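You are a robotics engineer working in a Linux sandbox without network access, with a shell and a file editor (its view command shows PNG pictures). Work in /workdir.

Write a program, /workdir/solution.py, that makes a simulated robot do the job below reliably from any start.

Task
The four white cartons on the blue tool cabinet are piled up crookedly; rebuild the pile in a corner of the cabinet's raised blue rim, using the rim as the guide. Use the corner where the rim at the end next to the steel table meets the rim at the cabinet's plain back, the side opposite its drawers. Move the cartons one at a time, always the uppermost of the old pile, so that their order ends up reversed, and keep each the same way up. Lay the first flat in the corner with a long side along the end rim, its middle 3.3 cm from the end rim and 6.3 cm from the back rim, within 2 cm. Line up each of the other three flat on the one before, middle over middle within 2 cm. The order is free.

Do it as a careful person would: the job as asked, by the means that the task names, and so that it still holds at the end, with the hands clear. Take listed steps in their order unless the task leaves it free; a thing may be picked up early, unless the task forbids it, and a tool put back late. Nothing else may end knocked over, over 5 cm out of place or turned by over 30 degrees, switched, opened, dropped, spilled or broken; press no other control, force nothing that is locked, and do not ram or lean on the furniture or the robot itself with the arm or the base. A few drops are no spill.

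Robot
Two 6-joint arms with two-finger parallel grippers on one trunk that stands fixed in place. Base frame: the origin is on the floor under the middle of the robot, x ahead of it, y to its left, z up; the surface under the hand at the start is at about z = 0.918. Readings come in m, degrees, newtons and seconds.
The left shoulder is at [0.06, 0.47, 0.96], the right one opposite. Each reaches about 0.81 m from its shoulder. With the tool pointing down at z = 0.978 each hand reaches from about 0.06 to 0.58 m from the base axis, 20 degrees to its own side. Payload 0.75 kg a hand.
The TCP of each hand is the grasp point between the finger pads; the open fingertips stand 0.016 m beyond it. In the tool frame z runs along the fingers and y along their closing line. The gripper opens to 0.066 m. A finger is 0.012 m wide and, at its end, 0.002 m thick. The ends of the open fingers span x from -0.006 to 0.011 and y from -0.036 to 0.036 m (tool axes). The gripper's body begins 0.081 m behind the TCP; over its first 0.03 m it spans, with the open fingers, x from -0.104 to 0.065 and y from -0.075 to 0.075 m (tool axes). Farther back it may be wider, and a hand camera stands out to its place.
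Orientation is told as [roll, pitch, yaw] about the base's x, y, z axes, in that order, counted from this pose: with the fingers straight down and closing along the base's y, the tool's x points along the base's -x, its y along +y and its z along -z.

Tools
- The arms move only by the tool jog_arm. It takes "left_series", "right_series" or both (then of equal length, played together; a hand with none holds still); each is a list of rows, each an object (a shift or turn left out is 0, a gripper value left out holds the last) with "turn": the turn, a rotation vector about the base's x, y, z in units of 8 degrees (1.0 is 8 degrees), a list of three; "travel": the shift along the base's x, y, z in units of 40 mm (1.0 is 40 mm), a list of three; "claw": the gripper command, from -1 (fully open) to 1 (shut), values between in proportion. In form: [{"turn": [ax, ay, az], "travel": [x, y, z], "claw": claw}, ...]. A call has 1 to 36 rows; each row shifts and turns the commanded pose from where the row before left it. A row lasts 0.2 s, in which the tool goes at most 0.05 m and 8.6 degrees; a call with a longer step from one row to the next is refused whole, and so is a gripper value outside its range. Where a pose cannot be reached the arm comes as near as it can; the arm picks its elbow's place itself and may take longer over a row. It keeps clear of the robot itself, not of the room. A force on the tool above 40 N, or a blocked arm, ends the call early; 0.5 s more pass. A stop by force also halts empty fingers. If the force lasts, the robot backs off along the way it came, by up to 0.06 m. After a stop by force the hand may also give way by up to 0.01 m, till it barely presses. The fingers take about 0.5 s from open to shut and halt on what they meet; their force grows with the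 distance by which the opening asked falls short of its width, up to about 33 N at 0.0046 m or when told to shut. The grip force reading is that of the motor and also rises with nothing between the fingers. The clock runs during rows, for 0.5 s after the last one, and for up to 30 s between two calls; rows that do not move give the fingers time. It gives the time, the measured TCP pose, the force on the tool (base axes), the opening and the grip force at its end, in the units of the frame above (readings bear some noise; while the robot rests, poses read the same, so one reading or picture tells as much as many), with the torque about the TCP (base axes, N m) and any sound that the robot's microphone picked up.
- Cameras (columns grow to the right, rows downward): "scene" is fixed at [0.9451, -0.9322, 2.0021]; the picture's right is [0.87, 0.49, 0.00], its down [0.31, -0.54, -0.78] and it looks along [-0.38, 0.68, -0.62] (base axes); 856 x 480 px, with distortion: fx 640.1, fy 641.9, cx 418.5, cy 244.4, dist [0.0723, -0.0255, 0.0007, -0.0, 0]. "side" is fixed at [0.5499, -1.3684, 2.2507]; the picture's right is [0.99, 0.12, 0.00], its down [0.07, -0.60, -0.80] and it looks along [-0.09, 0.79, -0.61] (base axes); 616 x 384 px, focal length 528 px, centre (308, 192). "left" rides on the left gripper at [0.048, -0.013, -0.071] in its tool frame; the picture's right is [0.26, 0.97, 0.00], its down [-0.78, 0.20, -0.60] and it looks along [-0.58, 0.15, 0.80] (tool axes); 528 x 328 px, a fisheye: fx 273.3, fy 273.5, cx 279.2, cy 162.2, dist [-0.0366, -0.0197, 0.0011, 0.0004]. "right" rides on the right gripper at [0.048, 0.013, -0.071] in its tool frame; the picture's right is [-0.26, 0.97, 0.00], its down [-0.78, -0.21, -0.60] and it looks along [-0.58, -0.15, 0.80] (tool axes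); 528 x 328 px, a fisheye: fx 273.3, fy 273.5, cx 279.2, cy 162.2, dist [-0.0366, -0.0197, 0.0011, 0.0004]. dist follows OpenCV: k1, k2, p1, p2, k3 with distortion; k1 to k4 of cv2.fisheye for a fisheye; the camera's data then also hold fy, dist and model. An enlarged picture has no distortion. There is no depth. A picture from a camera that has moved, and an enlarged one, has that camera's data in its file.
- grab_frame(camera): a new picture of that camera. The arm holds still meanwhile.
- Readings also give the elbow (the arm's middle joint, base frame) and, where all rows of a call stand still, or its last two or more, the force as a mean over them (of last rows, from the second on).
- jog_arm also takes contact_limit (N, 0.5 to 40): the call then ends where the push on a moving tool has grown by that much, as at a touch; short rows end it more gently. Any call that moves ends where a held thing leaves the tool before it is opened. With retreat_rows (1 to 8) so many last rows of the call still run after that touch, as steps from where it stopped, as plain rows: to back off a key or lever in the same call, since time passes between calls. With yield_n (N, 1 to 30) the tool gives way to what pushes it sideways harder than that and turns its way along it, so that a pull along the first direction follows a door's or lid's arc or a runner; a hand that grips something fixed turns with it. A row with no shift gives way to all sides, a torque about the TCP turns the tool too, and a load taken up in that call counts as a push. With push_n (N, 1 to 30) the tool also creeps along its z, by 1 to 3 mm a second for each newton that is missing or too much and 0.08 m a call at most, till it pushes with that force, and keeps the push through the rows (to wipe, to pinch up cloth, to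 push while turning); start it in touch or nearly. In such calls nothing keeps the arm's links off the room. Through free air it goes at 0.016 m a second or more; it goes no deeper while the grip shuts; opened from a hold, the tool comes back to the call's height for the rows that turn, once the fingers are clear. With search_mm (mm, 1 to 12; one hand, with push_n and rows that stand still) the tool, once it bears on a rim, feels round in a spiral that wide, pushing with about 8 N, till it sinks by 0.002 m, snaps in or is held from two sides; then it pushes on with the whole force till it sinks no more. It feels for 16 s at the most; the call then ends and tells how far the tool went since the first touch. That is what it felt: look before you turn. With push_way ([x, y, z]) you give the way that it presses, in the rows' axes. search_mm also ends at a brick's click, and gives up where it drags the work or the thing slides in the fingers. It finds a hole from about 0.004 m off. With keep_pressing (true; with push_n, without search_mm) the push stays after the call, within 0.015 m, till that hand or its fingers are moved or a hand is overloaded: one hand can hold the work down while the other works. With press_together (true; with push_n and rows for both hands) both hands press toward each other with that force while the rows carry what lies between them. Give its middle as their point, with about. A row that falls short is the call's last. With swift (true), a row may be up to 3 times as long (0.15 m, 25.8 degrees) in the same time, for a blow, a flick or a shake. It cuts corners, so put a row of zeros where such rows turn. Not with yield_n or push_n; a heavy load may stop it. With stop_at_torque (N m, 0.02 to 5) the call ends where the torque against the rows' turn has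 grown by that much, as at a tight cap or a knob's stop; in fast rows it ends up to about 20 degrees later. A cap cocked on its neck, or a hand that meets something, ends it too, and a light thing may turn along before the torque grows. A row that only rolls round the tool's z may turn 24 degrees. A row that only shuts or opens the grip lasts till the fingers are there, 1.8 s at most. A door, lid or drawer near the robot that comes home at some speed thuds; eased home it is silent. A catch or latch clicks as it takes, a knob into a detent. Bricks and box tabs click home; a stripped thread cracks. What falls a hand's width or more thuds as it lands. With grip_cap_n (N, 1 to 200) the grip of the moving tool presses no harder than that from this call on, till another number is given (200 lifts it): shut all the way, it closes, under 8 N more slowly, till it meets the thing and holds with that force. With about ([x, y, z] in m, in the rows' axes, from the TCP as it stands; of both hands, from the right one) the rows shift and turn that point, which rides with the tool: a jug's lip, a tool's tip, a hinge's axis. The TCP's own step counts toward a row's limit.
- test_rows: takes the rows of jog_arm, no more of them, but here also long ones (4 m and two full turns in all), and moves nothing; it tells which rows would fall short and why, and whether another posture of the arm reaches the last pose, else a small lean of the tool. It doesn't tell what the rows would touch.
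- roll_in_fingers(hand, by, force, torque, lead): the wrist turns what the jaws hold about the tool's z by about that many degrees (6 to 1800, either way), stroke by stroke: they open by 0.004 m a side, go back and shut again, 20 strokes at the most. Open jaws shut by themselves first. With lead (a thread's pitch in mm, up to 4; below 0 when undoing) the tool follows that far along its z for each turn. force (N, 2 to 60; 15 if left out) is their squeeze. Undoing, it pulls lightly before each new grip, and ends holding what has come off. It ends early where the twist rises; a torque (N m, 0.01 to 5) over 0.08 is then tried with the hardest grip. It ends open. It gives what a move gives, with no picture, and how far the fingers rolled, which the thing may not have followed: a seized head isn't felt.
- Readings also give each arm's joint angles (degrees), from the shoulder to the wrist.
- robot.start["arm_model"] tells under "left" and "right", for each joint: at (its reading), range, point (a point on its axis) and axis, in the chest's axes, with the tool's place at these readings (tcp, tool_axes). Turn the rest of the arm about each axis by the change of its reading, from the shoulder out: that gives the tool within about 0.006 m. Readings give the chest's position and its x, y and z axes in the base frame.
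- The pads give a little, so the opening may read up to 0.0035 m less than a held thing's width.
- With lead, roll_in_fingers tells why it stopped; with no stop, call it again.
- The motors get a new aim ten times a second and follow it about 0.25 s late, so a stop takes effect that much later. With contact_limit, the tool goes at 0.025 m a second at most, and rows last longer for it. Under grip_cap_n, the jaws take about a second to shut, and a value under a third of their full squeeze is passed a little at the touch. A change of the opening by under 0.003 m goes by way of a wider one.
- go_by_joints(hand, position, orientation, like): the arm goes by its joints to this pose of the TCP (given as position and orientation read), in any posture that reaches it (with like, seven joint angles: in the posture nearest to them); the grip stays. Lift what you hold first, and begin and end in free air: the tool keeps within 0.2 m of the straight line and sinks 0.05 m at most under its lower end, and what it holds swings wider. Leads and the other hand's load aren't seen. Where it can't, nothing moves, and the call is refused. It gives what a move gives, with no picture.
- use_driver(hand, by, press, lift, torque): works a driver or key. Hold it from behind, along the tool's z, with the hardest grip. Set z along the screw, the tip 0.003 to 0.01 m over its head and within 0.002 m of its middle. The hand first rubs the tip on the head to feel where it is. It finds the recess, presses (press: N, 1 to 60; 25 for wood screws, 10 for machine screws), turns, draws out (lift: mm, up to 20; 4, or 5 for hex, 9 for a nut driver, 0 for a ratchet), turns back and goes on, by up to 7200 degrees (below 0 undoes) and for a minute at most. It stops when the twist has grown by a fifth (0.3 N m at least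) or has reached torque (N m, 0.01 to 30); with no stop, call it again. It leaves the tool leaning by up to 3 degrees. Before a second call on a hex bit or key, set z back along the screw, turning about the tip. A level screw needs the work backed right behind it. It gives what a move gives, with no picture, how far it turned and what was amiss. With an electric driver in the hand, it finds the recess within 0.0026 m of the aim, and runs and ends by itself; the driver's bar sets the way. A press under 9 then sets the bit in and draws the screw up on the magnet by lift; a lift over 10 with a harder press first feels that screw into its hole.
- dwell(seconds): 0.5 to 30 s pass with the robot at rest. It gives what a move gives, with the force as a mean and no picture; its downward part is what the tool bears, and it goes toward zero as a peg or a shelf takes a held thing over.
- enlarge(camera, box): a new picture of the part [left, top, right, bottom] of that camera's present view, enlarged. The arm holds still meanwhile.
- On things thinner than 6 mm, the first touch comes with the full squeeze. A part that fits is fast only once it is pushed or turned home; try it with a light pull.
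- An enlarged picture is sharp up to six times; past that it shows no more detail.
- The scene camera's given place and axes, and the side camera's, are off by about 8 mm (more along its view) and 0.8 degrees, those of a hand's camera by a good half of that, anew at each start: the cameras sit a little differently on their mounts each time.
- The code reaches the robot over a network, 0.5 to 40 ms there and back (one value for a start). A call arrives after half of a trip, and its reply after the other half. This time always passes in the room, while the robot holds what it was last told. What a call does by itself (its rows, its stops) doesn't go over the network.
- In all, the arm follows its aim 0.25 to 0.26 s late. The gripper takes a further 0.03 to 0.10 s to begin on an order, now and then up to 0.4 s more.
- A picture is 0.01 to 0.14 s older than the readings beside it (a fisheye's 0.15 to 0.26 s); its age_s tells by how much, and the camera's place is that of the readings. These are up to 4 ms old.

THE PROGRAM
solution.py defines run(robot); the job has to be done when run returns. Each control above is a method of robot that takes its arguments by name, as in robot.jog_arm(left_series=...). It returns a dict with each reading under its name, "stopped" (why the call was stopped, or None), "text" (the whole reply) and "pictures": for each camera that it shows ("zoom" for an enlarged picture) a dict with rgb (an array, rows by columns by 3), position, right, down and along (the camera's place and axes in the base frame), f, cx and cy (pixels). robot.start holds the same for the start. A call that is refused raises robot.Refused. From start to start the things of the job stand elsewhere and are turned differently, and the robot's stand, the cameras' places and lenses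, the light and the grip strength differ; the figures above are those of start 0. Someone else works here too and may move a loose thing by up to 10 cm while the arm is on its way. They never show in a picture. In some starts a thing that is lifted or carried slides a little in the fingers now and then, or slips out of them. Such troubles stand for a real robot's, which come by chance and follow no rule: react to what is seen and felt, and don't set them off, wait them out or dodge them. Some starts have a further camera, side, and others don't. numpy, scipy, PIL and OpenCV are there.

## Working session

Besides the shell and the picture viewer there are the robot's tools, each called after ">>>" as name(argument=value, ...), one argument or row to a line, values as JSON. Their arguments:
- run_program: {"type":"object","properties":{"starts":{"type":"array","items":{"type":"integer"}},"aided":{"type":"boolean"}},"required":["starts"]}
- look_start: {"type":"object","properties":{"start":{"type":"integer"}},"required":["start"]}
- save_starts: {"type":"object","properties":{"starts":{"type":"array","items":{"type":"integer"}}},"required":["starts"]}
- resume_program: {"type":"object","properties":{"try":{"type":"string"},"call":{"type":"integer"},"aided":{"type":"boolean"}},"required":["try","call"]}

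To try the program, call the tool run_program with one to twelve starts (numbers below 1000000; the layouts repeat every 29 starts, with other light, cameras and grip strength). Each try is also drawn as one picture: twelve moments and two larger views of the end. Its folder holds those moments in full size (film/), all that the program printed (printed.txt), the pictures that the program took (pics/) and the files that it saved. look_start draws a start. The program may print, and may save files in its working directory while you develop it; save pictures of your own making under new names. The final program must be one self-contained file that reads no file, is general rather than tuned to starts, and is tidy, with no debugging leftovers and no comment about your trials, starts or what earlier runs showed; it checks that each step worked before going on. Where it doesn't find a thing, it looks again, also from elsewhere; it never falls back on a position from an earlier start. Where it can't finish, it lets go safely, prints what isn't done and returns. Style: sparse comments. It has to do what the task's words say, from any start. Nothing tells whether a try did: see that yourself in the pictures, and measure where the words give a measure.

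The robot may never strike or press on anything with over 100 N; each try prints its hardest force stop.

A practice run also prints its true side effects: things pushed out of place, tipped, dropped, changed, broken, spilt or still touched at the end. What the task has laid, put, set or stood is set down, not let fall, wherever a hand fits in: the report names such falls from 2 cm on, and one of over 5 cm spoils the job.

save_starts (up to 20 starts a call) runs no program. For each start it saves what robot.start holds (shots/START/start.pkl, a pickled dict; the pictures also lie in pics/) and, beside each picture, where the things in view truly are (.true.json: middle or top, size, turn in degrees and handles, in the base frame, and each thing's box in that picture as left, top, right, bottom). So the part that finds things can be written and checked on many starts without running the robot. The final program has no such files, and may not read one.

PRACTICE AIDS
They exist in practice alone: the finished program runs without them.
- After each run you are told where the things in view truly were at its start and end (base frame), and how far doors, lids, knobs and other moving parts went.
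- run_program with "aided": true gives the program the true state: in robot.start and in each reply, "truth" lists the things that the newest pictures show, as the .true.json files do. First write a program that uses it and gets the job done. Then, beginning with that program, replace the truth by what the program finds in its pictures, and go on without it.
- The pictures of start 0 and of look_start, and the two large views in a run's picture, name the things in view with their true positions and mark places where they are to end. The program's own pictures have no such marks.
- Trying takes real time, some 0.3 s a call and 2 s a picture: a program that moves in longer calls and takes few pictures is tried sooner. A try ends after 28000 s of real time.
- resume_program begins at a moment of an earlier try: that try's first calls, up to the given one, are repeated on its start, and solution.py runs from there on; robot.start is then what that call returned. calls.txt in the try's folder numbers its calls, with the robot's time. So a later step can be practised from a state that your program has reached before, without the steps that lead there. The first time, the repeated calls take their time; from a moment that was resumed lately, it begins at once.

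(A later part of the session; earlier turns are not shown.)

>>> run_program(
  starts=[2,4,6,7,26,5,21,24],
  aided=true,
)

```text
start 2: the program ran to its end; ended at 175 s after 100 calls; force stops 0; side effects: carton tipped; carton was dropped, not set down; picture: runs/011_start2/film.png
truly, at the start (base frame, m): white carton middle [0.498, 0.09, 1.03], turned -95.0 degrees; tool cabinet top top [0.6, 0.23, 0.89], turned 90.0 degrees; white carton middle [0.488, 0.095, 0.99], turned -74.0 degrees; white carton middle [0.499, 0.09, 0.95], turned -108.0 degrees; white carton middle [0.493, 0.09, 0.91], turned -90.0 degrees; spray cleaner trigger middle [0.44, -0.457, 1.143], turned to -0.0 degrees (shut 0.0, open 20.0); spray cleaner middle [0.44, -0.42, 1.053], turned 90.0 degrees; ink pad middle [0.435, -0.65, 0.926], turned 90.0 degrees; drain jug middle [0.59, -0.41, 0.99], turned 90.0 degrees; sponge middle [0.595, -0.575, 0.934]; rubber stamp middle [0.44, -0.78, 0.957], turned 90.0 degrees
truly, at the end (base frame, m): white carton middle [0.444, -0.071, 0.91], turned -90.0 degrees; tool cabinet top top [0.6, 0.23, 0.89], turned 90.0 degrees; white carton middle [0.442, -0.069, 0.95], turned -91.0 degrees; white carton middle [0.444, 0.011, 0.92], turned -86.0 degrees; white carton middle [0.493, 0.091, 0.91], turned -91.0 degrees; spray cleaner trigger middle [0.44, -0.457, 1.143], turned to -0.0 degrees (shut 0.0, open 20.0); spray cleaner middle [0.44, -0.42, 1.053], turned 90.0 degrees
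truly, parts that move: spray cleaner trigger turns from 0 (shut) to 20 (open) degrees: -0 at the start, -0 to -0 on the way, -0 at the end; top tool cabinet drawer slides from 0 (shut) to 375 (open) mm: 0 at the start, 0 to 0 on the way, 0 at the end; second tool cabinet drawer slides from 0 (shut) to 375 (open) mm: 0 at the start, 0 to 0 on the way, 0 at the end; third tool cabinet drawer slides from 0 (shut) to 375 (open) mm: 0 at the start, 0 to 0 on the way, 0 at the end
Looking again, since the left arm was stopped in row 12 (left hand): the held thing left the tool; the commanded pose is now the measured one.
Not done: a carton is out of reach. Only 2 of the four cartons are piled in the corner.

start 4: the program ran to its end; ended at 451 s after 292 calls; force stops 0; side effects: none; picture: runs/011_start4/film.png
truly, at the start (base frame, m): white carton middle [0.595, 0.182, 1.03], turned -95.0 degrees; tool cabinet top top [0.6, 0.13, 0.89], turned 90.0 degrees; white carton middle [0.585, 0.187, 0.99], turned -74.0 degrees; white carton middle [0.596, 0.182, 0.95], turned -108.0 degrees; white carton middle [0.59, 0.182, 0.91], turned -90.0 degrees; spray cleaner trigger middle [0.44, -0.557, 1.143], turned to -0.0 degrees (shut 0.0, open 20.0); spray cleaner middle [0.44, -0.52, 1.053], turned 90.0 degrees; drain jug middle [0.59, -0.51, 0.99], turned 90.0 degrees; ink pad middle [0.435, -0.75, 0.926], turned 90.0 degrees; sponge middle [0.595, -0.675, 0.934]
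truly, at the end (base frame, m): white carton middle [0.443, -0.169, 0.91], turned 91.0 degrees; tool cabinet top top [0.6, 0.13, 0.89], turned 90.0 degrees; white carton middle [0.447, -0.171, 0.95], turned 91.0 degrees; white carton middle [0.444, -0.171, 0.99], turned 91.0 degrees; white carton middle [0.441, -0.17, 1.03], turned 91.0 degrees; spray cleaner trigger middle [0.44, -0.557, 1.143], turned to -0.0 degrees (shut 0.0, open 20.0); spray cleaner middle [0.44, -0.52, 1.053], turned 90.0 degrees
truly, parts that move: spray cleaner trigger turns from 0 (shut) to 20 (open) degrees: -0 at the start, -0 to -0 on the way, -0 at the end; top tool cabinet drawer slides from 0 (shut) to 375 (open) mm: 0 at the start, 0 to 0 on the way, 0 at the end; second tool cabinet drawer slides from 0 (shut) to 375 (open) mm: 0 at the start, 0 to 0 on the way, 0 at the end; third tool cabinet drawer slides from 0 (shut) to 375 (open) mm: 0 at the start, 0 to 0 on the way, 0 at the end; fourth tool cabinet drawer slides from 0 (shut) to 375 (open) mm: 0 at the start, 0 to 0 on the way, 0 at the end
Looking again, since a carton is not where it was.
Done: the four cartons are piled in the corner.

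start 6: the program ran to its end; ended at 289 s after 179 calls; force stops 0; side effects: none; picture: runs/011_start6/film.png
truly, at the start (base frame, m): white carton middle [0.395, 0.09, 1.03], turned -95.0 degrees; tool cabinet top top [0.55, 0.23, 0.89], turned 90.0 degrees; white carton middle [0.385, 0.095, 0.99], turned -74.0 degrees; white carton middle [0.396, 0.09, 0.95], turned -108.0 degrees; white carton middle [0.39, 0.09, 0.91], turned -90.0 degrees; spray cleaner trigger middle [0.39, -0.457, 1.143], turned to -0.0 degrees (shut 0.0, open 20.0); spray cleaner middle [0.39, -0.42, 1.053], turned 90.0 degrees; drain jug middle [0.54, -0.41, 0.99], turned 90.0 degrees; ink pad middle [0.385, -0.65, 0.926], turned 90.0 degrees; sponge middle [0.545, -0.575, 0.934]; rubber stamp middle [0.39, -0.78, 0.957], turned 90.0 degrees; batch record pad middle [0.535, -0.73, 0.921], turned 90.0 degrees
truly, at the end (base frame, m): white carton middle [0.393, -0.071, 0.91], turned -89.0 degrees; tool cabinet top top [0.55, 0.23, 0.89], turned 90.0 degrees; white carton middle [0.393, -0.067, 0.95], turned -90.0 degrees; white carton middle [0.392, -0.069, 0.99], turned -91.0 degrees; white carton middle [0.397, -0.076, 1.03], turned -90.0 degrees; spray cleaner trigger middle [0.39, -0.457, 1.143], turned to -0.0 degrees (shut 0.0, open 20.0); spray cleaner middle [0.39, -0.42, 1.053], turned 90.0 degrees
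truly, parts that move: spray cleaner trigger turns from 0 (shut) to 20 (open) degrees: -0 at the start, -0 to -0 on the way, -0 at the end; top tool cabinet drawer slides from 0 (shut) to 375 (open) mm: 0 at the start, 0 to 0 on the way, 0 at the end; second tool cabinet drawer slides from 0 (shut) to 375 (open) mm: 0 at the start, 0 to 0 on the way, 0 at the end; third tool cabinet drawer slides from 0 (shut) to 375 (open) mm: 0 at the start, 0 to 0 on the way, 0 at the end
Looking again, since the right arm was stopped in row 13 (right hand): the held thing left the tool; the commanded pose is now the measured one.
Done: the four cartons are piled in the corner.

start 7: the program ran to its end; ended at 207 s after 146 calls; force stops 0; side effects: none; picture: runs/011_start7/film.png
truly, at the start (base frame, m): white carton middle [0.599, 0.19, 1.03], turned -95.0 degrees; tool cabinet top top [0.5, 0.33, 0.89], turned 90.0 degrees; white carton middle [0.589, 0.195, 0.99], turned -74.0 degrees; white carton middle [0.6, 0.19, 0.95], turned -108.0 degrees; white carton middle [0.594, 0.19, 0.91], turned -90.0 degrees; spray cleaner trigger middle [0.34, -0.357, 1.143], turned to -0.0 degrees (shut 0.0, open 20.0); spray cleaner middle [0.34, -0.32, 1.053], turned 90.0 degrees; ink pad middle [0.335, -0.55, 0.926], turned 90.0 degrees; sponge middle [0.495, -0.475, 0.934]; drain jug middle [0.49, -0.31, 0.99], turned 90.0 degrees; rubber stamp middle [0.34, -0.68, 0.957], turned 90.0 degrees; batch record pad middle [0.485, -0.63, 0.921], turned 90.0 degrees; stop gate middle [0.572, -0.706, 0.981], turned to 0.0 degrees (shut 0.0, open 90.0); inspection lamp switch middle [0.45, -0.812, 0.951], turned to 0.0 degrees (shut 0.0, open 90.0)
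truly, at the end (base frame, m): white carton middle [0.345, 0.028, 0.91], turned -90.0 degrees; tool cabinet top top [0.5, 0.33, 0.89], turned 90.0 degrees; white carton middle [0.346, 0.027, 0.95], turned -89.0 degrees; white carton middle [0.343, 0.026, 0.99], turned -90.0 degrees; white carton middle [0.345, 0.027, 1.03], turned -90.0 degrees; spray cleaner trigger middle [0.34, -0.357, 1.143], turned to -0.0 degrees (shut 0.0, open 20.0); spray cleaner middle [0.34, -0.32, 1.053], turned 90.0 degrees; ink pad middle [0.335, -0.55, 0.926], turned 90.0 degrees; drain jug middle [0.49, -0.31, 0.99], turned 90.0 degrees; rubber stamp middle [0.34, -0.68, 0.957], turned 90.0 degrees; sponge middle [0.495, -0.475, 0.934]
truly, parts that move: spray cleaner trigger turns from 0 (shut) to 20 (open) degrees: -0 at the start, -0 to -0 on the way, -0 at the end; stop gate turns from 0 (shut) to 90 (open) degrees: 0 at the start, 0 to 0 on the way, 0 at the end; inspection lamp switch turns from 0 (shut) to 90 (open) degrees: 0 at the start, 0 to 0 on the way, 0 at the end; top tool cabinet drawer slides from 0 (shut) to 375 (open) mm: 0 at the start, 0 to 0 on the way, 0 at the end; second tool cabinet drawer slides from 0 (shut) to 375 (open) mm: 0 at the start, 0 to 0 on the way, 0 at the end; third tool cabinet drawer slides from 0 (shut) to 375 (open) mm: 0 at the start, 0 to 0 on the way, 0 at the end; fourth tool cabinet drawer slides from 0 (shut) to 375 (open) mm: 0 at the start, 0 to 0 on the way, 0 at the end
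Done: the four cartons are piled in the corner.

start 26: the program ran to its end; ended at 353 s after 216 calls; force stops 0; side effects: none; picture: runs/011_start26/film.png
truly, at the start (base frame, m): white carton middle [0.613, -0.01, 1.03], turned -95.0 degrees; tool cabinet top top [0.5, 0.13, 0.89], turned 90.0 degrees; white carton middle [0.603, -0.005, 0.99], turned -74.0 degrees; white carton middle [0.614, -0.01, 0.95], turned -108.0 degrees; white carton middle [0.608, -0.01, 0.91], turned -90.0 degrees
truly, at the end (base frame, m): white carton middle [0.344, -0.167, 0.91], turned -90.0 degrees; tool cabinet top top [0.5, 0.13, 0.89], turned 90.0 degrees; white carton middle [0.344, -0.166, 0.95], turned 90.0 degrees; white carton middle [0.343, -0.17, 0.99], turned 89.0 degrees; white carton middle [0.342, -0.17, 1.03], turned -89.0 degrees; spray cleaner trigger middle [0.34, -0.557, 1.143], turned to -0.0 degrees (shut 0.0, open 20.0); spray cleaner middle [0.34, -0.52, 1.053], turned 90.0 degrees; drain jug middle [0.49, -0.51, 0.99], turned 90.0 degrees
truly, parts that move: spray cleaner trigger turns from 0 (shut) to 20 (open) degrees: -0 at the start, -0 to -0 on the way, -0 at the end; top tool cabinet drawer slides from 0 (shut) to 375 (open) mm: 0 at the start, 0 to 0 on the way, 0 at the end; second tool cabinet drawer slides from 0 (shut) to 375 (open) mm: 0 at the start, 0 to 0 on the way, 0 at the end; third tool cabinet drawer slides from 0 (shut) to 375 (open) mm: 0 at the start, 0 to 0 on the way, 0 at the end; fourth tool cabinet drawer slides from 0 (shut) to 375 (open) mm: 0 at the start, 0 to 0 on the way, 0 at the end
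Looking again, since the right arm was stopped in row 11 (right hand): the held thing left the tool; the commanded pose is now the measured one.
Done: the four cartons are piled in the corner.

start 5: the program ran to its end; ended at 199 s after 144 calls; force stops 0; side effects: none; picture: runs/011_start5/film.png
truly, at the start (base frame, m): white carton middle [0.495, -0.044, 1.03], turned -95.0 degrees; tool cabinet top top [0.5, 0.23, 0.89], turned 90.0 degrees; white carton middle [0.485, -0.039, 0.99], turned -74.0 degrees; white carton middle [0.496, -0.044, 0.95], turned -108.0 degrees; white carton middle [0.49, -0.044, 0.91], turned -90.0 degrees; spray cleaner trigger middle [0.34, -0.457, 1.143], turned to -0.0 degrees (shut 0.0, open 20.0); spray cleaner middle [0.34, -0.42, 1.053], turned 90.0 degrees; drain jug middle [0.49, -0.41, 0.99], turned 90.0 degrees
truly, at the end (base frame, m): white carton middle [0.343, -0.069, 0.91], turned -90.0 degrees; tool cabinet top top [0.5, 0.23, 0.89], turned 90.0 degrees; white carton middle [0.345, -0.071, 0.95], turned -89.0 degrees; white carton middle [0.345, -0.071, 0.99], turned -89.0 degrees; white carton middle [0.344, -0.071, 1.03], turned -89.0 degrees; spray cleaner trigger middle [0.34, -0.457, 1.143], turned to -0.0 degrees (shut 0.0, open 20.0); spray cleaner middle [0.34, -0.42, 1.053], turned 90.0 degrees; drain jug middle [0.49, -0.41, 0.99], turned 90.0 degrees; ink pad middle [0.335, -0.65, 0.926], turned 90.0 degrees
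truly, parts that move: spray cleaner trigger turns from 0 (shut) to 20 (open) degrees: -0 at the start, -0 to -0 on the way, -0 at the end; top tool cabinet drawer slides from 0 (shut) to 375 (open) mm: 0 at the start, 0 to 0 on the way, 0 at the end; second tool cabinet drawer slides from 0 (shut) to 375 (open) mm: 0 at the start, 0 to 0 on the way, 0 at the end; third tool cabinet drawer slides from 0 (shut) to 375 (open) mm: 0 at the start, 0 to 0 on the way, 0 at the end; main switch turns from 0 (shut) to 90 (open) degrees: 90 at the start, 90 to 90 on the way, 90 at the end
Done: the four cartons are piled in the corner.

start 21: the program ran to its end; ended at 280 s after 177 calls; force stops 0; side effects: none; picture: runs/011_start21/film.png
truly, at the start (base frame, m): white carton middle [0.543, 0.14, 1.03], turned -95.0 degrees; tool cabinet top top [0.5, 0.28, 0.89], turned 90.0 degrees; white carton middle [0.533, 0.145, 0.99], turned -74.0 degrees; white carton middle [0.544, 0.14, 0.95], turned -108.0 degrees; white carton middle [0.538, 0.14, 0.91], turned -90.0 degrees; spray cleaner trigger middle [0.34, -0.407, 1.143], turned to -0.0 degrees (shut 0.0, open 20.0); spray cleaner middle [0.34, -0.37, 1.053], turned 90.0 degrees; ink pad middle [0.335, -0.6, 0.926], turned 90.0 degrees; drain jug middle [0.49, -0.36, 0.99], turned 90.0 degrees; sponge middle [0.495, -0.525, 0.934]; rubber stamp middle [0.34, -0.73, 0.957], turned 90.0 degrees; batch record pad middle [0.485, -0.68, 0.921], turned 90.0 degrees
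truly, at the end (base frame, m): white carton middle [0.341, -0.022, 0.91], turned -90.0 degrees; tool cabinet top top [0.5, 0.28, 0.89], turned 90.0 degrees; white carton middle [0.348, -0.019, 0.95], turned -89.0 degrees; white carton middle [0.345, -0.018, 0.99], turned -90.0 degrees; white carton middle [0.346, -0.019, 1.03], turned -91.0 degrees; spray cleaner trigger middle [0.34, -0.407, 1.143], turned to -0.0 degrees (shut 0.0, open 20.0); spray cleaner middle [0.34, -0.37, 1.053], turned 90.0 degrees; ink pad middle [0.335, -0.6, 0.926], turned 90.0 degrees; drain jug middle [0.49, -0.36, 0.99], turned 90.0 degrees
truly, parts that move: spray cleaner trigger turns from 0 (shut) to 20 (open) degrees: -0 at the start, -0 to -0 on the way, -0 at the end
Looking again, since a carton is not where it was.
Done: the four cartons are piled in the corner.

start 24: the program ran to its end; ended at 481 s after 211 calls; force stops 0; side effects: none; picture: runs/011_start24/film.png
truly, at the start (base frame, m): white carton middle [0.495, 0.176, 1.03], turned -95.0 degrees; tool cabinet top top [0.5, 0.23, 0.89], turned 90.0 degrees; white carton middle [0.485, 0.181, 0.99], turned -74.0 degrees; white carton middle [0.496, 0.176, 0.95], turned -108.0 degrees; white carton middle [0.49, 0.176, 0.91], turned -90.0 degrees; spray cleaner trigger middle [0.34, -0.457, 1.143], turned to -0.0 degrees (shut 0.0, open 20.0); spray cleaner middle [0.34, -0.42, 1.053], turned 90.0 degrees; drain jug middle [0.49, -0.41, 0.99], turned 90.0 degrees; ink pad middle [0.335, -0.65, 0.926], turned 90.0 degrees; sponge middle [0.495, -0.575, 0.934]; rubber stamp middle [0.34, -0.78, 0.957], turned 90.0 degrees; batch record pad middle [0.485, -0.73, 0.921], turned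 90.0 degrees
truly, at the end (base frame, m): white carton middle [0.341, -0.068, 0.91], turned -90.0 degrees; tool cabinet top top [0.5, 0.23, 0.89], turned 90.0 degrees; white carton middle [0.342, -0.066, 0.95], turned -90.0 degrees; white carton middle [0.34, -0.066, 0.99], turned -90.0 degrees; white carton middle [0.34, -0.069, 1.03], turned 90.0 degrees; spray cleaner trigger middle [0.34, -0.457, 1.143], turned to -0.0 degrees (shut 0.0, open 20.0); spray cleaner middle [0.34, -0.42, 1.053], turned 90.0 degrees; drain jug middle [0.49, -0.41, 0.99], turned 90.0 degrees; ink pad middle [0.335, -0.65, 0.926], turned 90.0 degrees
truly, parts that move: spray cleaner trigger turns from 0 (shut) to 20 (open) degrees: -0 at the start, -0 to -0 on the way, -0 at the end
Looking again, since the left arm was stopped in row 8 (left hand): the held thing left the tool; the commanded pose is now the measured one.
Done: the four cartons are piled in the corner.
```

```bash
cd /workdir; grep -v "follow\|centred" runs/011_start2/dbg.txt | cut -c1-230 | tail -32; echo; grep -v "follow\|centred" runs/011_start24/dbg.txt | cut -c1-200 | head -70
```

```text
[ 47  75.2] watch 0.1s 96/81 0/0 99/60 90/21 0/0  err -0.8 16.9 1.7 r -0.7 -0.4 1.1  vs truth 0.3 1.5 -0.0 yaw -0.5 tilt 0.0/0
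[ 50  78.7] watch 0.1s 99/55 0/0 99/106 90/31 0/0  err -0.1 16.6 2.0 r -0.7 -0.4 1.0  vs truth 0.9 1.9 -0.0 yaw -0.5 tilt 0.0/0
[ 56  87.1] watch 0.1s 100/41 0/0 96/87 88/33 86/6  err -0.2 16.5 1.1 r -0.7 -0.7 0.8  vs truth 0.5 2.0 -0.0 yaw -0.5 tilt 0.0/0
[ 57  88.8] claw 1.0 gap 0.0592
[ 60  91.9] watch_load 0.2s 100/44 0/0 97/88 93/47 0/0  err 0.1 16.6 1.5 r -0.7 -0.5 0.9  vs truth 2.2 1.7 0.3 yaw -0.6 tilt 0.3/0
[ 65  96.4] watch_load 0.7s 70/16 93/14 86/87 93/68 91/62 | 99/106 95/124 81/170 94/183 97/109 | 99/114 97/120 95/135 99/145 99/86  err -3.5 15.0 1.3 r -0.8 0.0 1.1  vs truth 0.2 0.4 0.5 yaw 1.1 tilt 1.8/2
[ 68  99.9] watch_load 0.2s 100/15 96/29 91/88 93/46 87/73  err -2.5 15.2 0.8 r -0.8 -0.4 1.6  vs truth 0.9 0.1 -0.1 yaw 1.0 tilt 0.1/1
[ 71 106.2] claw -1.0 gap 0.0663
[ 76 109.9]    label 0.73 0.75 U 
[ 76 109.9] watch 1.0s 96/63 0/0 99/92 97/84 86/71 | 99/118 99/104 98/202 93/183 97/109 | 99/124 96/83 98/159 98/145 99/86  err -2.5 16.0 1.3 r -0.8 -0.1 1.5  vs truth 0.2 0.2 -0.0 yaw -0.5 tilt 0.0/0
[ 76 109.9] PLAN 1.1s #2 left grip 50/10/-5/21 from 0.498 0.105 0.950 161 U to 0.439 -0.054 0.990 180 U direct
[ 79 116.1] watch 0.2s 99/82 61/7 80/51 100/69 0/0  err 0.7 16.1 0.4 r -0.3 0.7 0.8  vs truth 1.3 1.0 -0.0 yaw -0.3 tilt 0.0/0
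[ 82 119.6] watch 0.2s 99/51 50/18 87/58 99/104 0/0  err 0.6 18.2 0.3 r -0.3 0.5 0.4  vs truth 1.0 3.2 -0.0 yaw -0.8 tilt 0.0/0
[ 88 128.1] watch 0.2s 93/23 51/35 93/29 88/101 95/14  err 0.6 15.8 0.2 r -0.1 0.3 1.2  vs truth 1.0 1.7 -0.0 yaw -0.0 tilt 0.0/0
[ 89 129.8] claw 1.0 gap 0.0592
[ 92 133.0] watch_load 0.2s 99/32 66/24 82/59 98/97 88/6  err 2.3 17.3 -0.8 r -0.4 0.5 0.0  vs truth 3.2 2.1 -0.4 yaw -1.2 tilt 0.6/1
[ 93 136.1] !! jog_arm stopped in row 12 (left hand): the held thing left the tool; the commanded pose is now the measured one | time_s: 136.1 / left_position: [0.4553, -0.0283, 1.0221] / left_orientation: [0.0, -49.1, -11.1] / le
[ 93 136.1] TROUBLE the left arm was stopped in row 12 (left hand): the held thing left the tool; the commanded pose is now the measured one
[ 95 140.6] claw -1.0 gap 0.0656
[ 98 145.0] confirm 0.5s 97/267 96/56 97/108 82/99 | 98/189 97/41 87/82 83/74  vs truth -0.3 -0.2 -0.0 yaw -0.8 tilt 0.0/0
[ 98 145.0] confirm 0.2s 97/267 94/57 96/108 83/98 | 98/190 98/42 86/82 84/73  vs truth -0.2 -0.3 0.0 yaw 1.2 tilt 0.0/0
[ 98 145.0] confirm 0.2s 97/267 91/58 95/108 83/99 | 98/190 95/41 86/82 84/73  vs truth -2.0 2.4 0.0 yaw -1.1 tilt 0.0/0
[100 145.0]    label 0.75 0.77 S 
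[100 145.0] search 80.8s 0/0 0/0 0/0 0/0 0/0 | 0/0 0/0 0/0 0/0 0/0  vs truth -0.2 -0.3 0.0 yaw 1.2 tilt 0.0/0
[100 145.0]   cab 0.599 0.243 0.890 -0.3
[100 145.0]    0.439 -0.054 0.910 178.5 U  vs truth -2.0 2.4 0.0 yaw -1.1 tilt 0.0/0
[100 145.0]    0.439 -0.055 0.950 -2.1 U  vs truth -0.3 -0.2 -0.0 yaw -0.8 tilt 0.0/0
[100 145.0]    0.442 0.024 0.920 179.8 S  vs truth 0.1 -0.9 -0.0 yaw -3.8 tilt 0.0/90
[100 145.0]    0.491 0.105 0.910 -0.2 U  vs truth -0.2 -0.3 0.0 yaw 1.2 tilt 0.0/0
[100 145.0] HALT a carton is out of reach
[100 145.0] PLAN FAIL a carton is out of reach
[100 145.0] END cpu 111 wall 438 Tue Dec 22 07:08:07 2026

[  4   5.9] survey 6.5s 100/170 97/49 95/24 64/35 38/29 | 99/124 95/199 93/91 63/139 38/112  vs truth -0.3 -9.6 -0.0 yaw -1.6 tilt 0.0/0
[  4   5.9]   cab 0.498 0.232 0.890 0.4
[  4   5.9]    0.494 0.178 1.030 -4.9 U  vs truth 0.7 0.4 -0.0 yaw -0.3 tilt 0.0/0
[  4   5.9]    0.484 0.183 0.990 16.1 U  vs truth 1.0 0.6 -0.0 yaw -0.3 tilt 0.0/0
[  4   5.9]    0.488 0.165 0.950 176.2 U  vs truth -6.5 -12.5 -0.0 yaw 13.8 tilt 0.0/0
[  4   5.9]    0.488 0.168 0.910 178.8 U  vs truth -0.3 -9.6 -0.0 yaw -1.6 tilt 0.0/0
[  4   5.9] PLAN 0.1s #0 left grip 45/0/0/15 from 0.494 0.178 1.030 -5 U to 0.342 -0.068 0.910 0 U direct
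[  7  16.6] calibrate left 1.00/130 -0.8 -1.6 2.5 -0.3 0.1 -0.0
[  7  16.6] place_tool 0.3s 93/82 93/68 94/61 34/31 28/35  err 2.6 14.0 -6.2 r 2.0 3.1 1.2  vs truth -0.3 -9.6 -0.0 yaw -1.6 tilt 0.0/0
[  7  16.6] PLAN 0.1s #0 left grip 45/0/0/15 from 0.494 0.178 1.030 -5 U to 0.342 -0.068 0.910 0 U direct
[ 10  21.2] watch 0.1s 100/65 100/76 0/0 0/0 0/0  err 5.0 15.5 -6.2 r 1.0 3.5 1.5  vs truth 0.9 1.3 -0.0 yaw -0.4 tilt 0.0/0
[ 13  24.3] watch 0.1s 99/53 99/107 0/0 0/0 0/0  err 5.7 16.1 -6.2 r 1.0 3.3 1.8  vs truth 1.0 1.4 -0.0 yaw -0.4 tilt 0.0/0
[ 18  31.2] watch 0.2s 100/28 98/104 0/0 0/0 0/0  err 6.2 16.3 -6.1 r 1.1 3.0 2.0  vs truth 1.1 1.6 -0.0 yaw -0.1 tilt 0.0/0
[ 19  33.0] claw 1.0 gap 0.0579
[ 20  36.0] !! jog_arm stopped in row 8 (left hand): the held thing left the tool; the commanded pose is now the measured one | time_s: 36.0 / left_position: [0.4804, 0.1642, 1.0821] / left_orientatio
[ 20  36.0] TROUBLE the left arm was stopped in row 8 (left hand): the held thing left the tool; the commanded pose is now the measured one
[ 22  40.0] claw -1.0 gap 0.0663
[ 24  43.8] confirm 0.2s 96/373 54/75 64/71 40/55  vs truth 1.0 0.6 -0.0 yaw -0.3 tilt 0.0/0
[ 24  43.8] confirm 0.1s 96/373 46/95 41/55  vs truth -6.5 -12.5 -0.0 yaw 13.8 tilt 0.0/0
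[ 24  43.8] confirm 0.1s 96/373 64/92  vs truth 1.5 0.4 -0.0 yaw -0.2 tilt 0.0/0
[ 27  43.8]    label 0.43 U 
[ 30  43.8] search FAIL 81.5s 0/0 0/0 0/0  vs truth 1.5 0.4 -0.0 yaw -0.2 tilt 0.0/0
[ 30  43.8]   cab 0.498 0.232 0.890 0.4
[ 30  43.8]    0.497 0.179 1.058 -4.4 U LOST vs truth 5.0 1.2 27.7 yaw -0.8 tilt 0.3/0
[ 30  43.8]    0.484 0.183 0.990 16.1 U LOST vs truth 1.0 0.6 -0.0 yaw -0.3 tilt 0.0/0
[ 30  43.8]    0.495 0.178 0.950 162.3 U  vs truth 0.9 0.6 -0.0 yaw -0.2 tilt 0.0/0
[ 30  43.8]    0.489 0.178 0.910 -179.8 U  vs truth 1.5 0.4 -0.0 yaw -0.2 tilt 0.0/0
[ 33 118.4] place_tool 0.2s 92/145 43/46 95/37  err 1.5 13.7 -3.7 r 2.3 2.9 -0.2  vs truth 1.5 0.4 -0.0 yaw -0.2 tilt 0.0/0
[ 34 118.4] confirm 0.3s 95/286 62/97 96/59 | 92/145 39/47 95/36  vs truth 0.9 0.8 -0.0 yaw -0.3 tilt 0.0/0
[ 34 118.4] confirm 0.1s 95/286 62/97 95/58 | 92/145 41/46 95/37  vs truth 1.4 0.6 -0.0 yaw -0.0 tilt 0.0/0
[ 36 118.4] search FAIL 52.3s 0/0 0/0 0/0 | 0/0 0/0 0/0  vs truth 1.4 0.6 -0.0 yaw -0.0 tilt 0.0/0
[ 36 118.4]   cab 0.498 0.232 0.890 0.4
[ 36 118.4]    0.497 0.179 1.058 -4.4 U LOST vs truth 5.0 1.2 27.7 yaw -0.8 tilt 0.3/0
[ 36 118.4]    0.484 0.183 0.990 16.1 U LOST vs truth 1.0 0.6 -0.0 yaw -0.3 tilt 0.0/0
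[ 36 118.4]    0.495 0.178 0.950 162.2 U  vs truth 0.9 0.8 -0.0 yaw -0.3 tilt 0.0/0
[ 36 118.4]    0.489 0.178 0.910 -179.6 U  vs truth 1.4 0.6 -0.0 yaw -0.0 tilt 0.0/0
[ 40 156.5] calibrate right 1.00/131 -2.9 -3.5 0.8 0.2 -0.0 -0.0
[ 40 156.5] place_tool 0.2s 91/120 54/75 89/17  err -2.0 7.1 4.3 r -0.3 -1.6 0.0  vs truth 1.4 0.6 -0.0 yaw -0.0 tilt 0.0/0
[ 41 156.5] confirm 0.3s 95/338 63/97 95/58 | 91/120 55/75 89/17  vs truth 0.9 0.7 -0.0 yaw -0.4 tilt 0.0/0
[ 41 156.5] confirm 0.1s 95/336 63/97 95/58 | 91/120 55/75 89/17  vs truth 1.5 0.6 -0.0 yaw 0.1 tilt 0.0/0
[ 43 156.5] search FAIL 53.4s 0/0 0/0 0/0 | 0/0 0/0 0/0  vs truth 1.5 0.6 -0.0 yaw 0.1 tilt 0.0/0
[ 43 156.5]   cab 0.498 0.232 0.890 0.4
[ 43 156.5]    0.497 0.179 1.058 -4.4 U LOST vs truth 5.0 1.2 27.7 yaw -0.8 tilt 0.3/0
[ 43 156.5]    0.484 0.183 0.990 16.1 U LOST vs truth 1.0 0.6 -0.0 yaw -0.3 tilt 0.0/0
[ 43 156.5]    0.495 0.178 0.950 162.1 U  vs truth 0.9 0.7 -0.0 yaw -0.4 tilt 0.0/0
[ 43 156.5]    0.489 0.178 0.910 -179.5 U  vs truth 1.5 0.6 -0.0 yaw 0.1 tilt 0.0/0
[ 47 196.6] place_tool 0.2s 87/146 45/67 87/47  err -5.0 1.0 -1.2 r -2.4 2.7 -1.2  vs truth 1.5 0.6 -0.0 yaw 0.1 tilt 0.0/0
[ 48 196.6] confirm 0.3s 96/386 61/97 95/58 | 87/146 44/66 89/47  vs truth 1.4 0.8 -0.0 yaw -0.4 tilt 0.0/0
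[ 48 196.6] confirm 0.1s 96/386 62/97 96/59 | 87/146 44/66 88/48  vs truth 1.4 0.4 -0.0 yaw -0.1 tilt 0.0/0
[ 49 196.6]    label 0.79 U 
[ 50 196.6]    label 0.77 0.77 U 
[ 50 196.6] search 79.8s 0/0 0/0 0/0 0/0 0/0 | 0/0 0/0 0/0 0/0 0/0  vs truth 1.4 0.4 -0.0 yaw -0.1 tilt 0.0/0
[ 50 196.6]   cab 0.498 0.232 0.890 0.4
[ 50 196.6]    0.493 0.178 1.030 176.1 U  vs truth 0.9 0.6 -0.0 yaw -0.4 tilt 0.0/0
[ 50 196.6]    0.484 0.184 0.990 16.5 U  vs truth 1.2 1.2 -0.0 yaw 0.1 tilt 0.0/0
[ 50 196.6]    0.495 0.178 0.950 162.1 U  vs truth 1.4 0.8 -0.0 yaw -0.4 tilt 0.0/0
[ 50 196.6]    0.489 0.178 0.910 -179.7 U  vs truth 1.4 0.4 -0.0 yaw -0.1 tilt 0.0/0
[ 50 196.6] PLAN 0.1s #0 left grip 45/0/0/15 from 0.493 0.178 1.030 176 U to 0.342 -0.068 0.910 -180 U direct
[ 53 262.8] watch 0.1s 99/64 100/70 0/0 0/0 0/0  err 4.9 15.7 -6.0 r 1.1 3.5 1.7  vs truth 0.7 1.2 -0.0 yaw -0.6 tilt 0.0/0
[ 56 266.1] watch 0.1s 99/54 98/111 0/0 0/0 0/0  err 5.6 16.2 -6.1 r 1.1 3.3 1.9  vs truth 1.1 1.3 -0.0 yaw -0.5 tilt 0.0/0
[ 63 275.6] watch 0.2s 100/28 98/103 0/0 0/0 0/0  err 6.0 16.6 -6.1 r 1.2 3.0 2.1  vs truth 1.2 1.5 -0.0 yaw -0.3 tilt 0.0/0
[ 64 277.4] claw 1.0 gap 0.0583
[ 67 280.5] watch_load 0.2s 100/26 99/99 0/0 0/0 0/0  err 5.0 15.4 -7.3 r 1.0 3.2 1.7  vs truth 1.3 1.9 -0.6 yaw -0.2 tilt 0.5/1
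[ 71 286.6] watch_load 0.5s 100/5 99/98 0/0 81/13 92/25 | 0/0 88/21 96/20 95/31 94/78  err 8.7 13.5 -3.5 r 2.2 2.7 2.1  vs truth 0.2 -0.3 0.5 yaw -0.2 tilt 1.2/1
[ 75 290.1] watch_load 0.4s 77/9 98/98 0/0 0/0 95/18 | 0/0 88/22 0/0 99/25 97/65  err 10.4 13.1 -4.3 r 2.3 2.8 2.5  vs truth 0.6 -0.9 -1.3 yaw 0.2 tilt 0.3/0
[ 80 299.7] claw -1.0 gap 0.0660
[ 84 303.4]    label  U 
[ 84 303.4] watch 0.4s 98/85 100/80 0/0 93/10 96/38 | 0/0 92/17 86/15 91/27 100/66  err 10.7 14.9 -3.2 r 2.2 2.9 2.2  vs truth 0.3 -0.1 -0.0 yaw -0.1 tilt 0.0/0
[ 84 303.4] PLAN 0.1s #1 left grip 45/0/0/21 from 0.485 0.184 0.990 16 U to 0.342 -0.068 0.950 0 U direct
[ 87 308.6] watch 0.1s 99/81 0/0 100/64 96/18 0/0  err 5.9 16.6 -4.8 r 1.0 3.7 2.0  vs truth 1.6 1.4 -0.0 yaw -0.4 tilt 0.0/0
```

View /workdir/runs/011_start2/film.png

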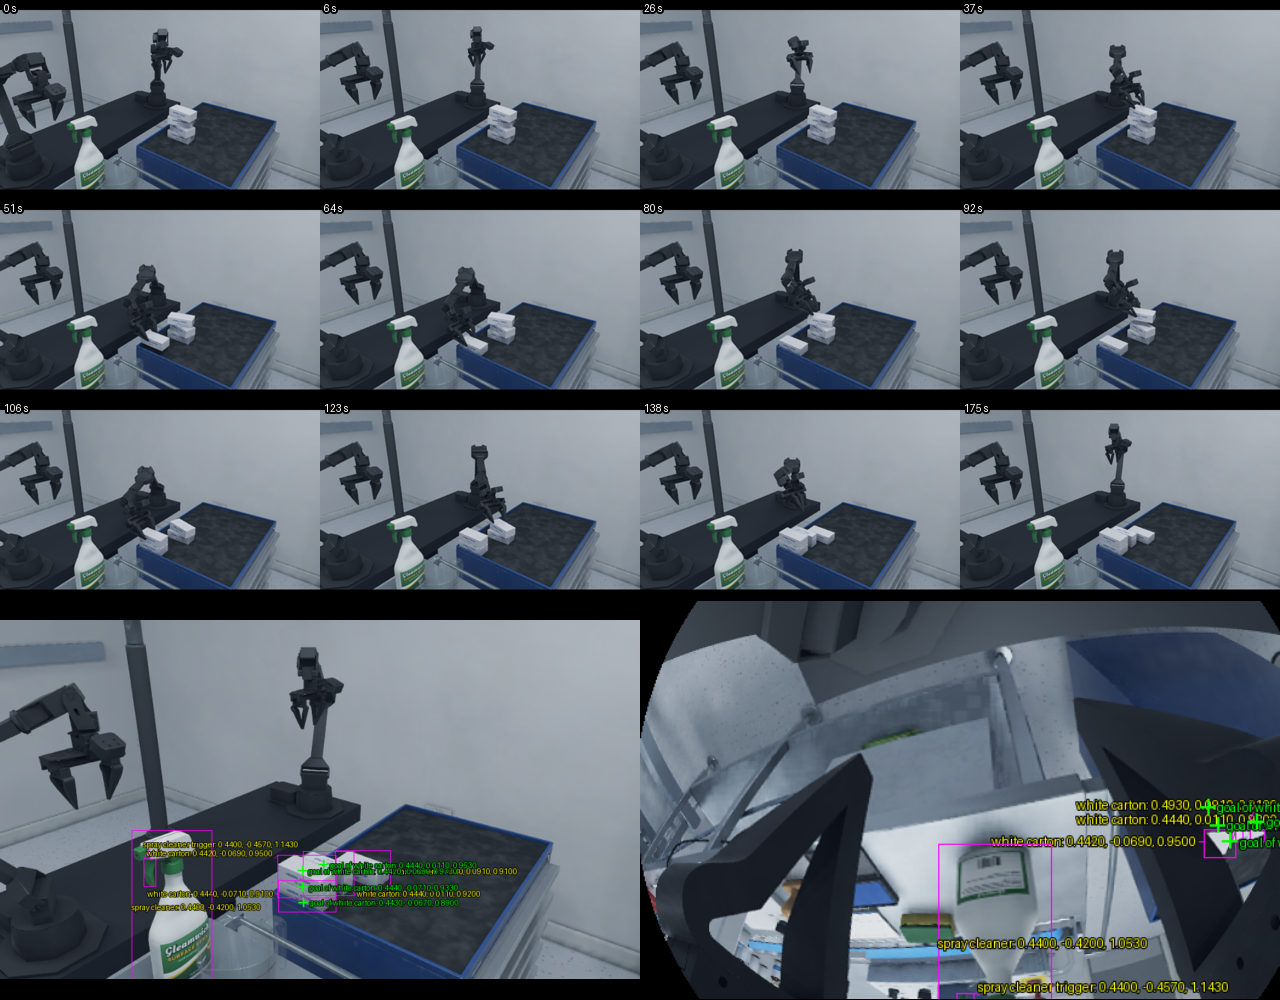

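```bash
cd /workdir; for s in 4 6 26 21; do echo "== $s"; grep -v "follow\|centred" runs/011_start$s/dbg.txt | cut -c1-190 | grep -B2 -A12 TROUBLE | sed 's/ err .* vs/ vs/' | cut -c1-170; done; grep END runs/011*/dbg.txt
```

```text
== 4
[117 173.5] watch 1.0s 100/44 50/85 100/67 0/0 0/0 | 100/139 82/167 83/198 88/140 98/96 | 97/106 60/138 79/136 91/116 95/70  vs truth 1.0 -0.4 -0.0 yaw 0.2 t
[117 173.5] PLAN 0.3s #1 right grip 30/0/0/21 from 0.465 0.035 0.910 -105 U to 0.442 -0.162 0.950 180 U direct
[121 185.6] TROUBLE a carton is not where it was
[121 185.6] watch FAIL 0.5s 99/55 0/0 18/117 85/82 92/56  vs truth -79.0 56.6 -0.0 yaw -0.8 tilt 0.0/0
[125 192.8] confirm 0.5s 94/261 97/77 12/93 96/89 98/57 | 95/201 65/71 7/68 95/74 95/50  vs truth 1.4 0.2 0.0 yaw 0.7 tilt 0.0/0
[125 192.8] confirm 0.3s 99/261 97/77 16/93 96/89 98/56 | 95/201 67/70 7/68 97/74 93/50  vs truth 0.1 2.0 0.0 yaw 0.5 tilt 0.0/0
[125 192.8] confirm 0.3s 99/261 97/77 16/93 95/89 98/56 | 95/201 59/65 7/68 97/74 93/50  vs truth -0.2 -0.4 0.0 yaw -0.6 tilt 0.0/0
[125 192.8] confirm 0.3s 99/261 98/77 12/92 95/89 99/56 | 95/201 58/59 13/69 97/74 91/49  vs truth -79.0 56.6 -0.0 yaw -0.8 tilt 0.0/0
[127 192.8]    label 0.76 U 
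[127 192.8] search 71.3s 0/0 0/0 0/0 0/0 0/0 | 0/0 0/0 0/0 0/0 0/0  vs truth 0.1 2.0 0.0 yaw 0.5 tilt 0.0/0
[127 192.8]   cab 0.600 0.136 0.890 -0.1
[127 192.8]    0.443 -0.163 0.910 -179.6 U  vs truth -0.2 -0.4 0.0 yaw -0.6 tilt 0.0/0
[127 192.8]    0.544 -0.023 0.910 76.3 U  vs truth -0.3 -1.1 -0.0 yaw 0.4 tilt 0.0/0
[127 192.8]    0.598 0.188 0.950 162.7 U  vs truth 1.4 0.2 0.0 yaw 0.7 tilt 0.0/0
[127 192.8]    0.591 0.190 0.910 0.4 U  vs truth 0.1 2.0 0.0 yaw 0.5 tilt 0.0/0
== 6
[132 197.3] watch_load 0.2s 70/11 95/27 100/7 0/0 99/77  vs truth 2.0 8.6 -0.7 yaw -0.2 tilt 1.3/1
[133 200.7] !! jog_arm stopped in row 13 (right hand): the held thing left the tool; the commanded pose is now the measured one | time_s: 200.7 / left_position: [0.1269, 
[133 200.7] TROUBLE the right arm was stopped in row 13 (right hand): the held thing left the tool; the commanded pose is now the measured one
[135 205.2] claw -1.0 gap 0.0660
[138 209.2] confirm 0.5s 96/254 94/56 84/73 71/116 | 97/206 86/42 80/58 51/87  vs truth -0.0 0.3 -0.0 yaw 1.2 tilt 0.0/0
[138 209.2] confirm 0.2s 96/254 94/50 93/83 72/116 | 97/206 85/40 83/63 52/87  vs truth 1.0 -0.9 -0.0 yaw 0.4 tilt 0.0/0
[138 209.2] confirm 0.2s 97/255 96/46 94/83 71/116 | 97/205 92/38 84/63 51/87  vs truth -1.3 2.8 -0.0 yaw -0.1 tilt 0.0/0
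[142 209.2]    label  U~3 
[142 209.2] search 71.2s 0/0 0/0 0/0 0/0 0/0 | 0/0 0/0 0/0 0/0 0/0  vs truth -4.4 11.2 -9.8 yaw -2.9 tilt 3.5/5
[142 209.2]   cab 0.547 0.230 0.890 -0.0
[142 209.2]    0.389 -0.069 0.910 0.9 U  vs truth -1.3 2.8 -0.0 yaw -0.1 tilt 0.0/0
[142 209.2]    0.391 -0.068 0.950 0.4 U  vs truth 1.0 -0.9 -0.0 yaw 0.4 tilt 0.0/0
[142 209.2]    0.389 -0.069 0.990 -179.8 U  vs truth -0.0 0.3 -0.0 yaw 1.2 tilt 0.0/0
[142 209.2]    0.362 0.080 0.906 17.1 U~3  vs truth -4.4 11.2 -9.8 yaw -2.9 tilt 3.5/5
[142 209.2] PLAN 0.2s #3 right grip 35/0/0/21 from 0.362 0.080 0.906 17 U~3 to 0.389 -0.068 1.030 -0 U direct
== 26
[ 68 109.0] watch_load 0.2s 99/70 0/0 99/73 83/42 0/0  vs truth 2.4 2.3 0.9 yaw -0.3 tilt 0.8/0
[ 69 111.9] !! jog_arm stopped in row 11 (right hand): the held thing left the tool; the commanded pose is now the measured one | time_s: 111.9 / left_position: [0.1349, 
[ 69 111.9] TROUBLE the right arm was stopped in row 11 (right hand): the held thing left the tool; the commanded pose is now the measured one
[ 71 116.0] claw -1.0 gap 0.0661
[ 74 119.9] confirm 0.5s 99/262 98/99 94/117 78/77 | 99/205 98/63 96/81 93/50  vs truth 0.3 -0.2 0.0 yaw 0.1 tilt 0.0/0
[ 74 119.9] confirm 0.2s 99/262 98/99 94/117 79/77 | 99/205 98/63 96/81 96/50  vs truth -0.2 2.0 0.0 yaw 0.6 tilt 0.0/0
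[ 74 119.9] confirm 0.2s 99/262 97/99 94/117 80/77 | 99/205 98/63 96/81 96/50  vs truth 0.2 -0.3 -0.0 yaw 0.3 tilt 0.0/0
[ 76 119.9]    label 0.73 0.76 E FLIPPED
[ 76 119.9] search 66.6s 0/0 0/0 0/0 0/0 0/0 | 0/0 0/0 0/0 0/0 0/0  vs truth -0.2 2.0 0.0 yaw 0.6 tilt 0.0/0
[ 76 119.9]   cab 0.500 0.137 0.890 0.2
[ 76 119.9]    0.344 -0.162 0.910 -179.5 U  vs truth 0.2 -0.3 -0.0 yaw 0.3 tilt 0.0/0
[ 76 119.9]    0.490 -0.015 0.951 133.7 E  vs truth -0.2 0.2 -0.0 yaw -33.5 tilt 0.0/90
[ 76 119.9]    0.615 -0.003 0.950 162.3 U  vs truth 0.3 -0.2 0.0 yaw 0.1 tilt 0.0/0
[ 76 119.9]    0.608 -0.000 0.910 0.8 U  vs truth -0.2 2.0 0.0 yaw 0.6 tilt 0.0/0
[ 76 119.9] PLAN 0.2s #1 right grip -60/20/0/41 from 0.490 -0.015 0.951 134 E to 0.343 -0.162 0.950 0 U direct
== 21
[ 99 137.7] watch_load 0.2s 27/12 0/0 0/0 99/102 40/5  vs truth -25.2 -3.0 -7.0 yaw 3.2 tilt 0.5/2
[102 142.9] claw -1.0 gap 0.0661
[106 146.7] TROUBLE a carton is not where it was
[106 146.7] watch FAIL 1.1s 30/57 0/0 0/0 95/70 79/69 | 99/92 98/42 83/60 51/92 0/0  vs truth -25.4 -2.8 -0.0 yaw 2.3 tilt 0.0/0
[109 154.1] confirm 0.3s 94/330 97/25 74/53 57/93 20/95  vs truth -19.2 1.8 -0.0 yaw 0.1 tilt 0.0/0
[109 154.1] confirm 0.1s 94/330 97/26 95/54 57/93 20/95  vs truth 2.2 0.6 -0.0 yaw -0.1 tilt 0.0/0
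[109 154.1] confirm 0.1s 94/328 100/26 95/54 57/93 22/95  vs truth 2.3 0.6 0.0 yaw -0.0 tilt 0.0/0
[109 154.1] confirm 0.1s 94/329 100/26 95/54 57/93 44/94  vs truth -40.7 -3.7 -0.0 yaw 1.0 tilt 0.0/0
[110 154.1] search 42.3s 0/0 0/0 0/0 0/0 0/0  vs truth 0.1 1.5 -0.0 yaw -0.2 tilt 0.0/0
[110 154.1]   cab 0.504 0.276 0.890 -0.2
[110 154.1]    0.345 -0.025 0.910 179.8 U  vs truth 2.3 0.6 0.0 yaw -0.0 tilt 0.0/0
[110 154.1]    0.349 -0.022 0.950 0.8 U  vs truth 2.2 0.6 -0.0 yaw -0.1 tilt 0.0/0
[110 154.1]    0.349 -0.018 0.990 -2.1 U  vs truth -19.2 1.8 -0.0 yaw 0.1 tilt 0.0/0
[110 154.1]    0.542 0.137 0.910 -0.3 U  vs truth 0.1 1.5 -0.0 yaw -0.2 tilt 0.0/0
[110 154.1] PLAN 0.3s #2 right grip 25/0/0/21 from 0.349 -0.018 0.990 -2 U to 0.346 -0.022 0.990 -0 U direct
runs/011_start2/dbg.txt:[100 145.0] END cpu 111 wall 438 Tue Dec 22 07:08:07 2026
runs/011_start21/dbg.txt:[177 280.4] END cpu 64 wall 482 Tue Dec 22 07:08:50 2026
runs/011_start24/dbg.txt:[211 481.1] END cpu 288 wall 1004 Tue Dec 22 07:18:07 2026
runs/011_start26/dbg.txt:[216 353.3] END cpu 103 wall 594 Tue Dec 22 07:11:17 2026
runs/011_start4/dbg.txt:[292 451.4] END cpu 114 wall 812 Tue Dec 22 07:14:57 2026
runs/011_start5/dbg.txt:[144 198.5] END cpu 38 wall 336 Tue Dec 22 07:06:26 2026
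runs/011_start6/dbg.txt:[179 289.1] END cpu 105 wall 548 Tue Dec 22 07:09:58 2026
runs/011_start7/dbg.txt:[146 206.6] END cpu 30 wall 324 Tue Dec 22 07:06:44 2026
```

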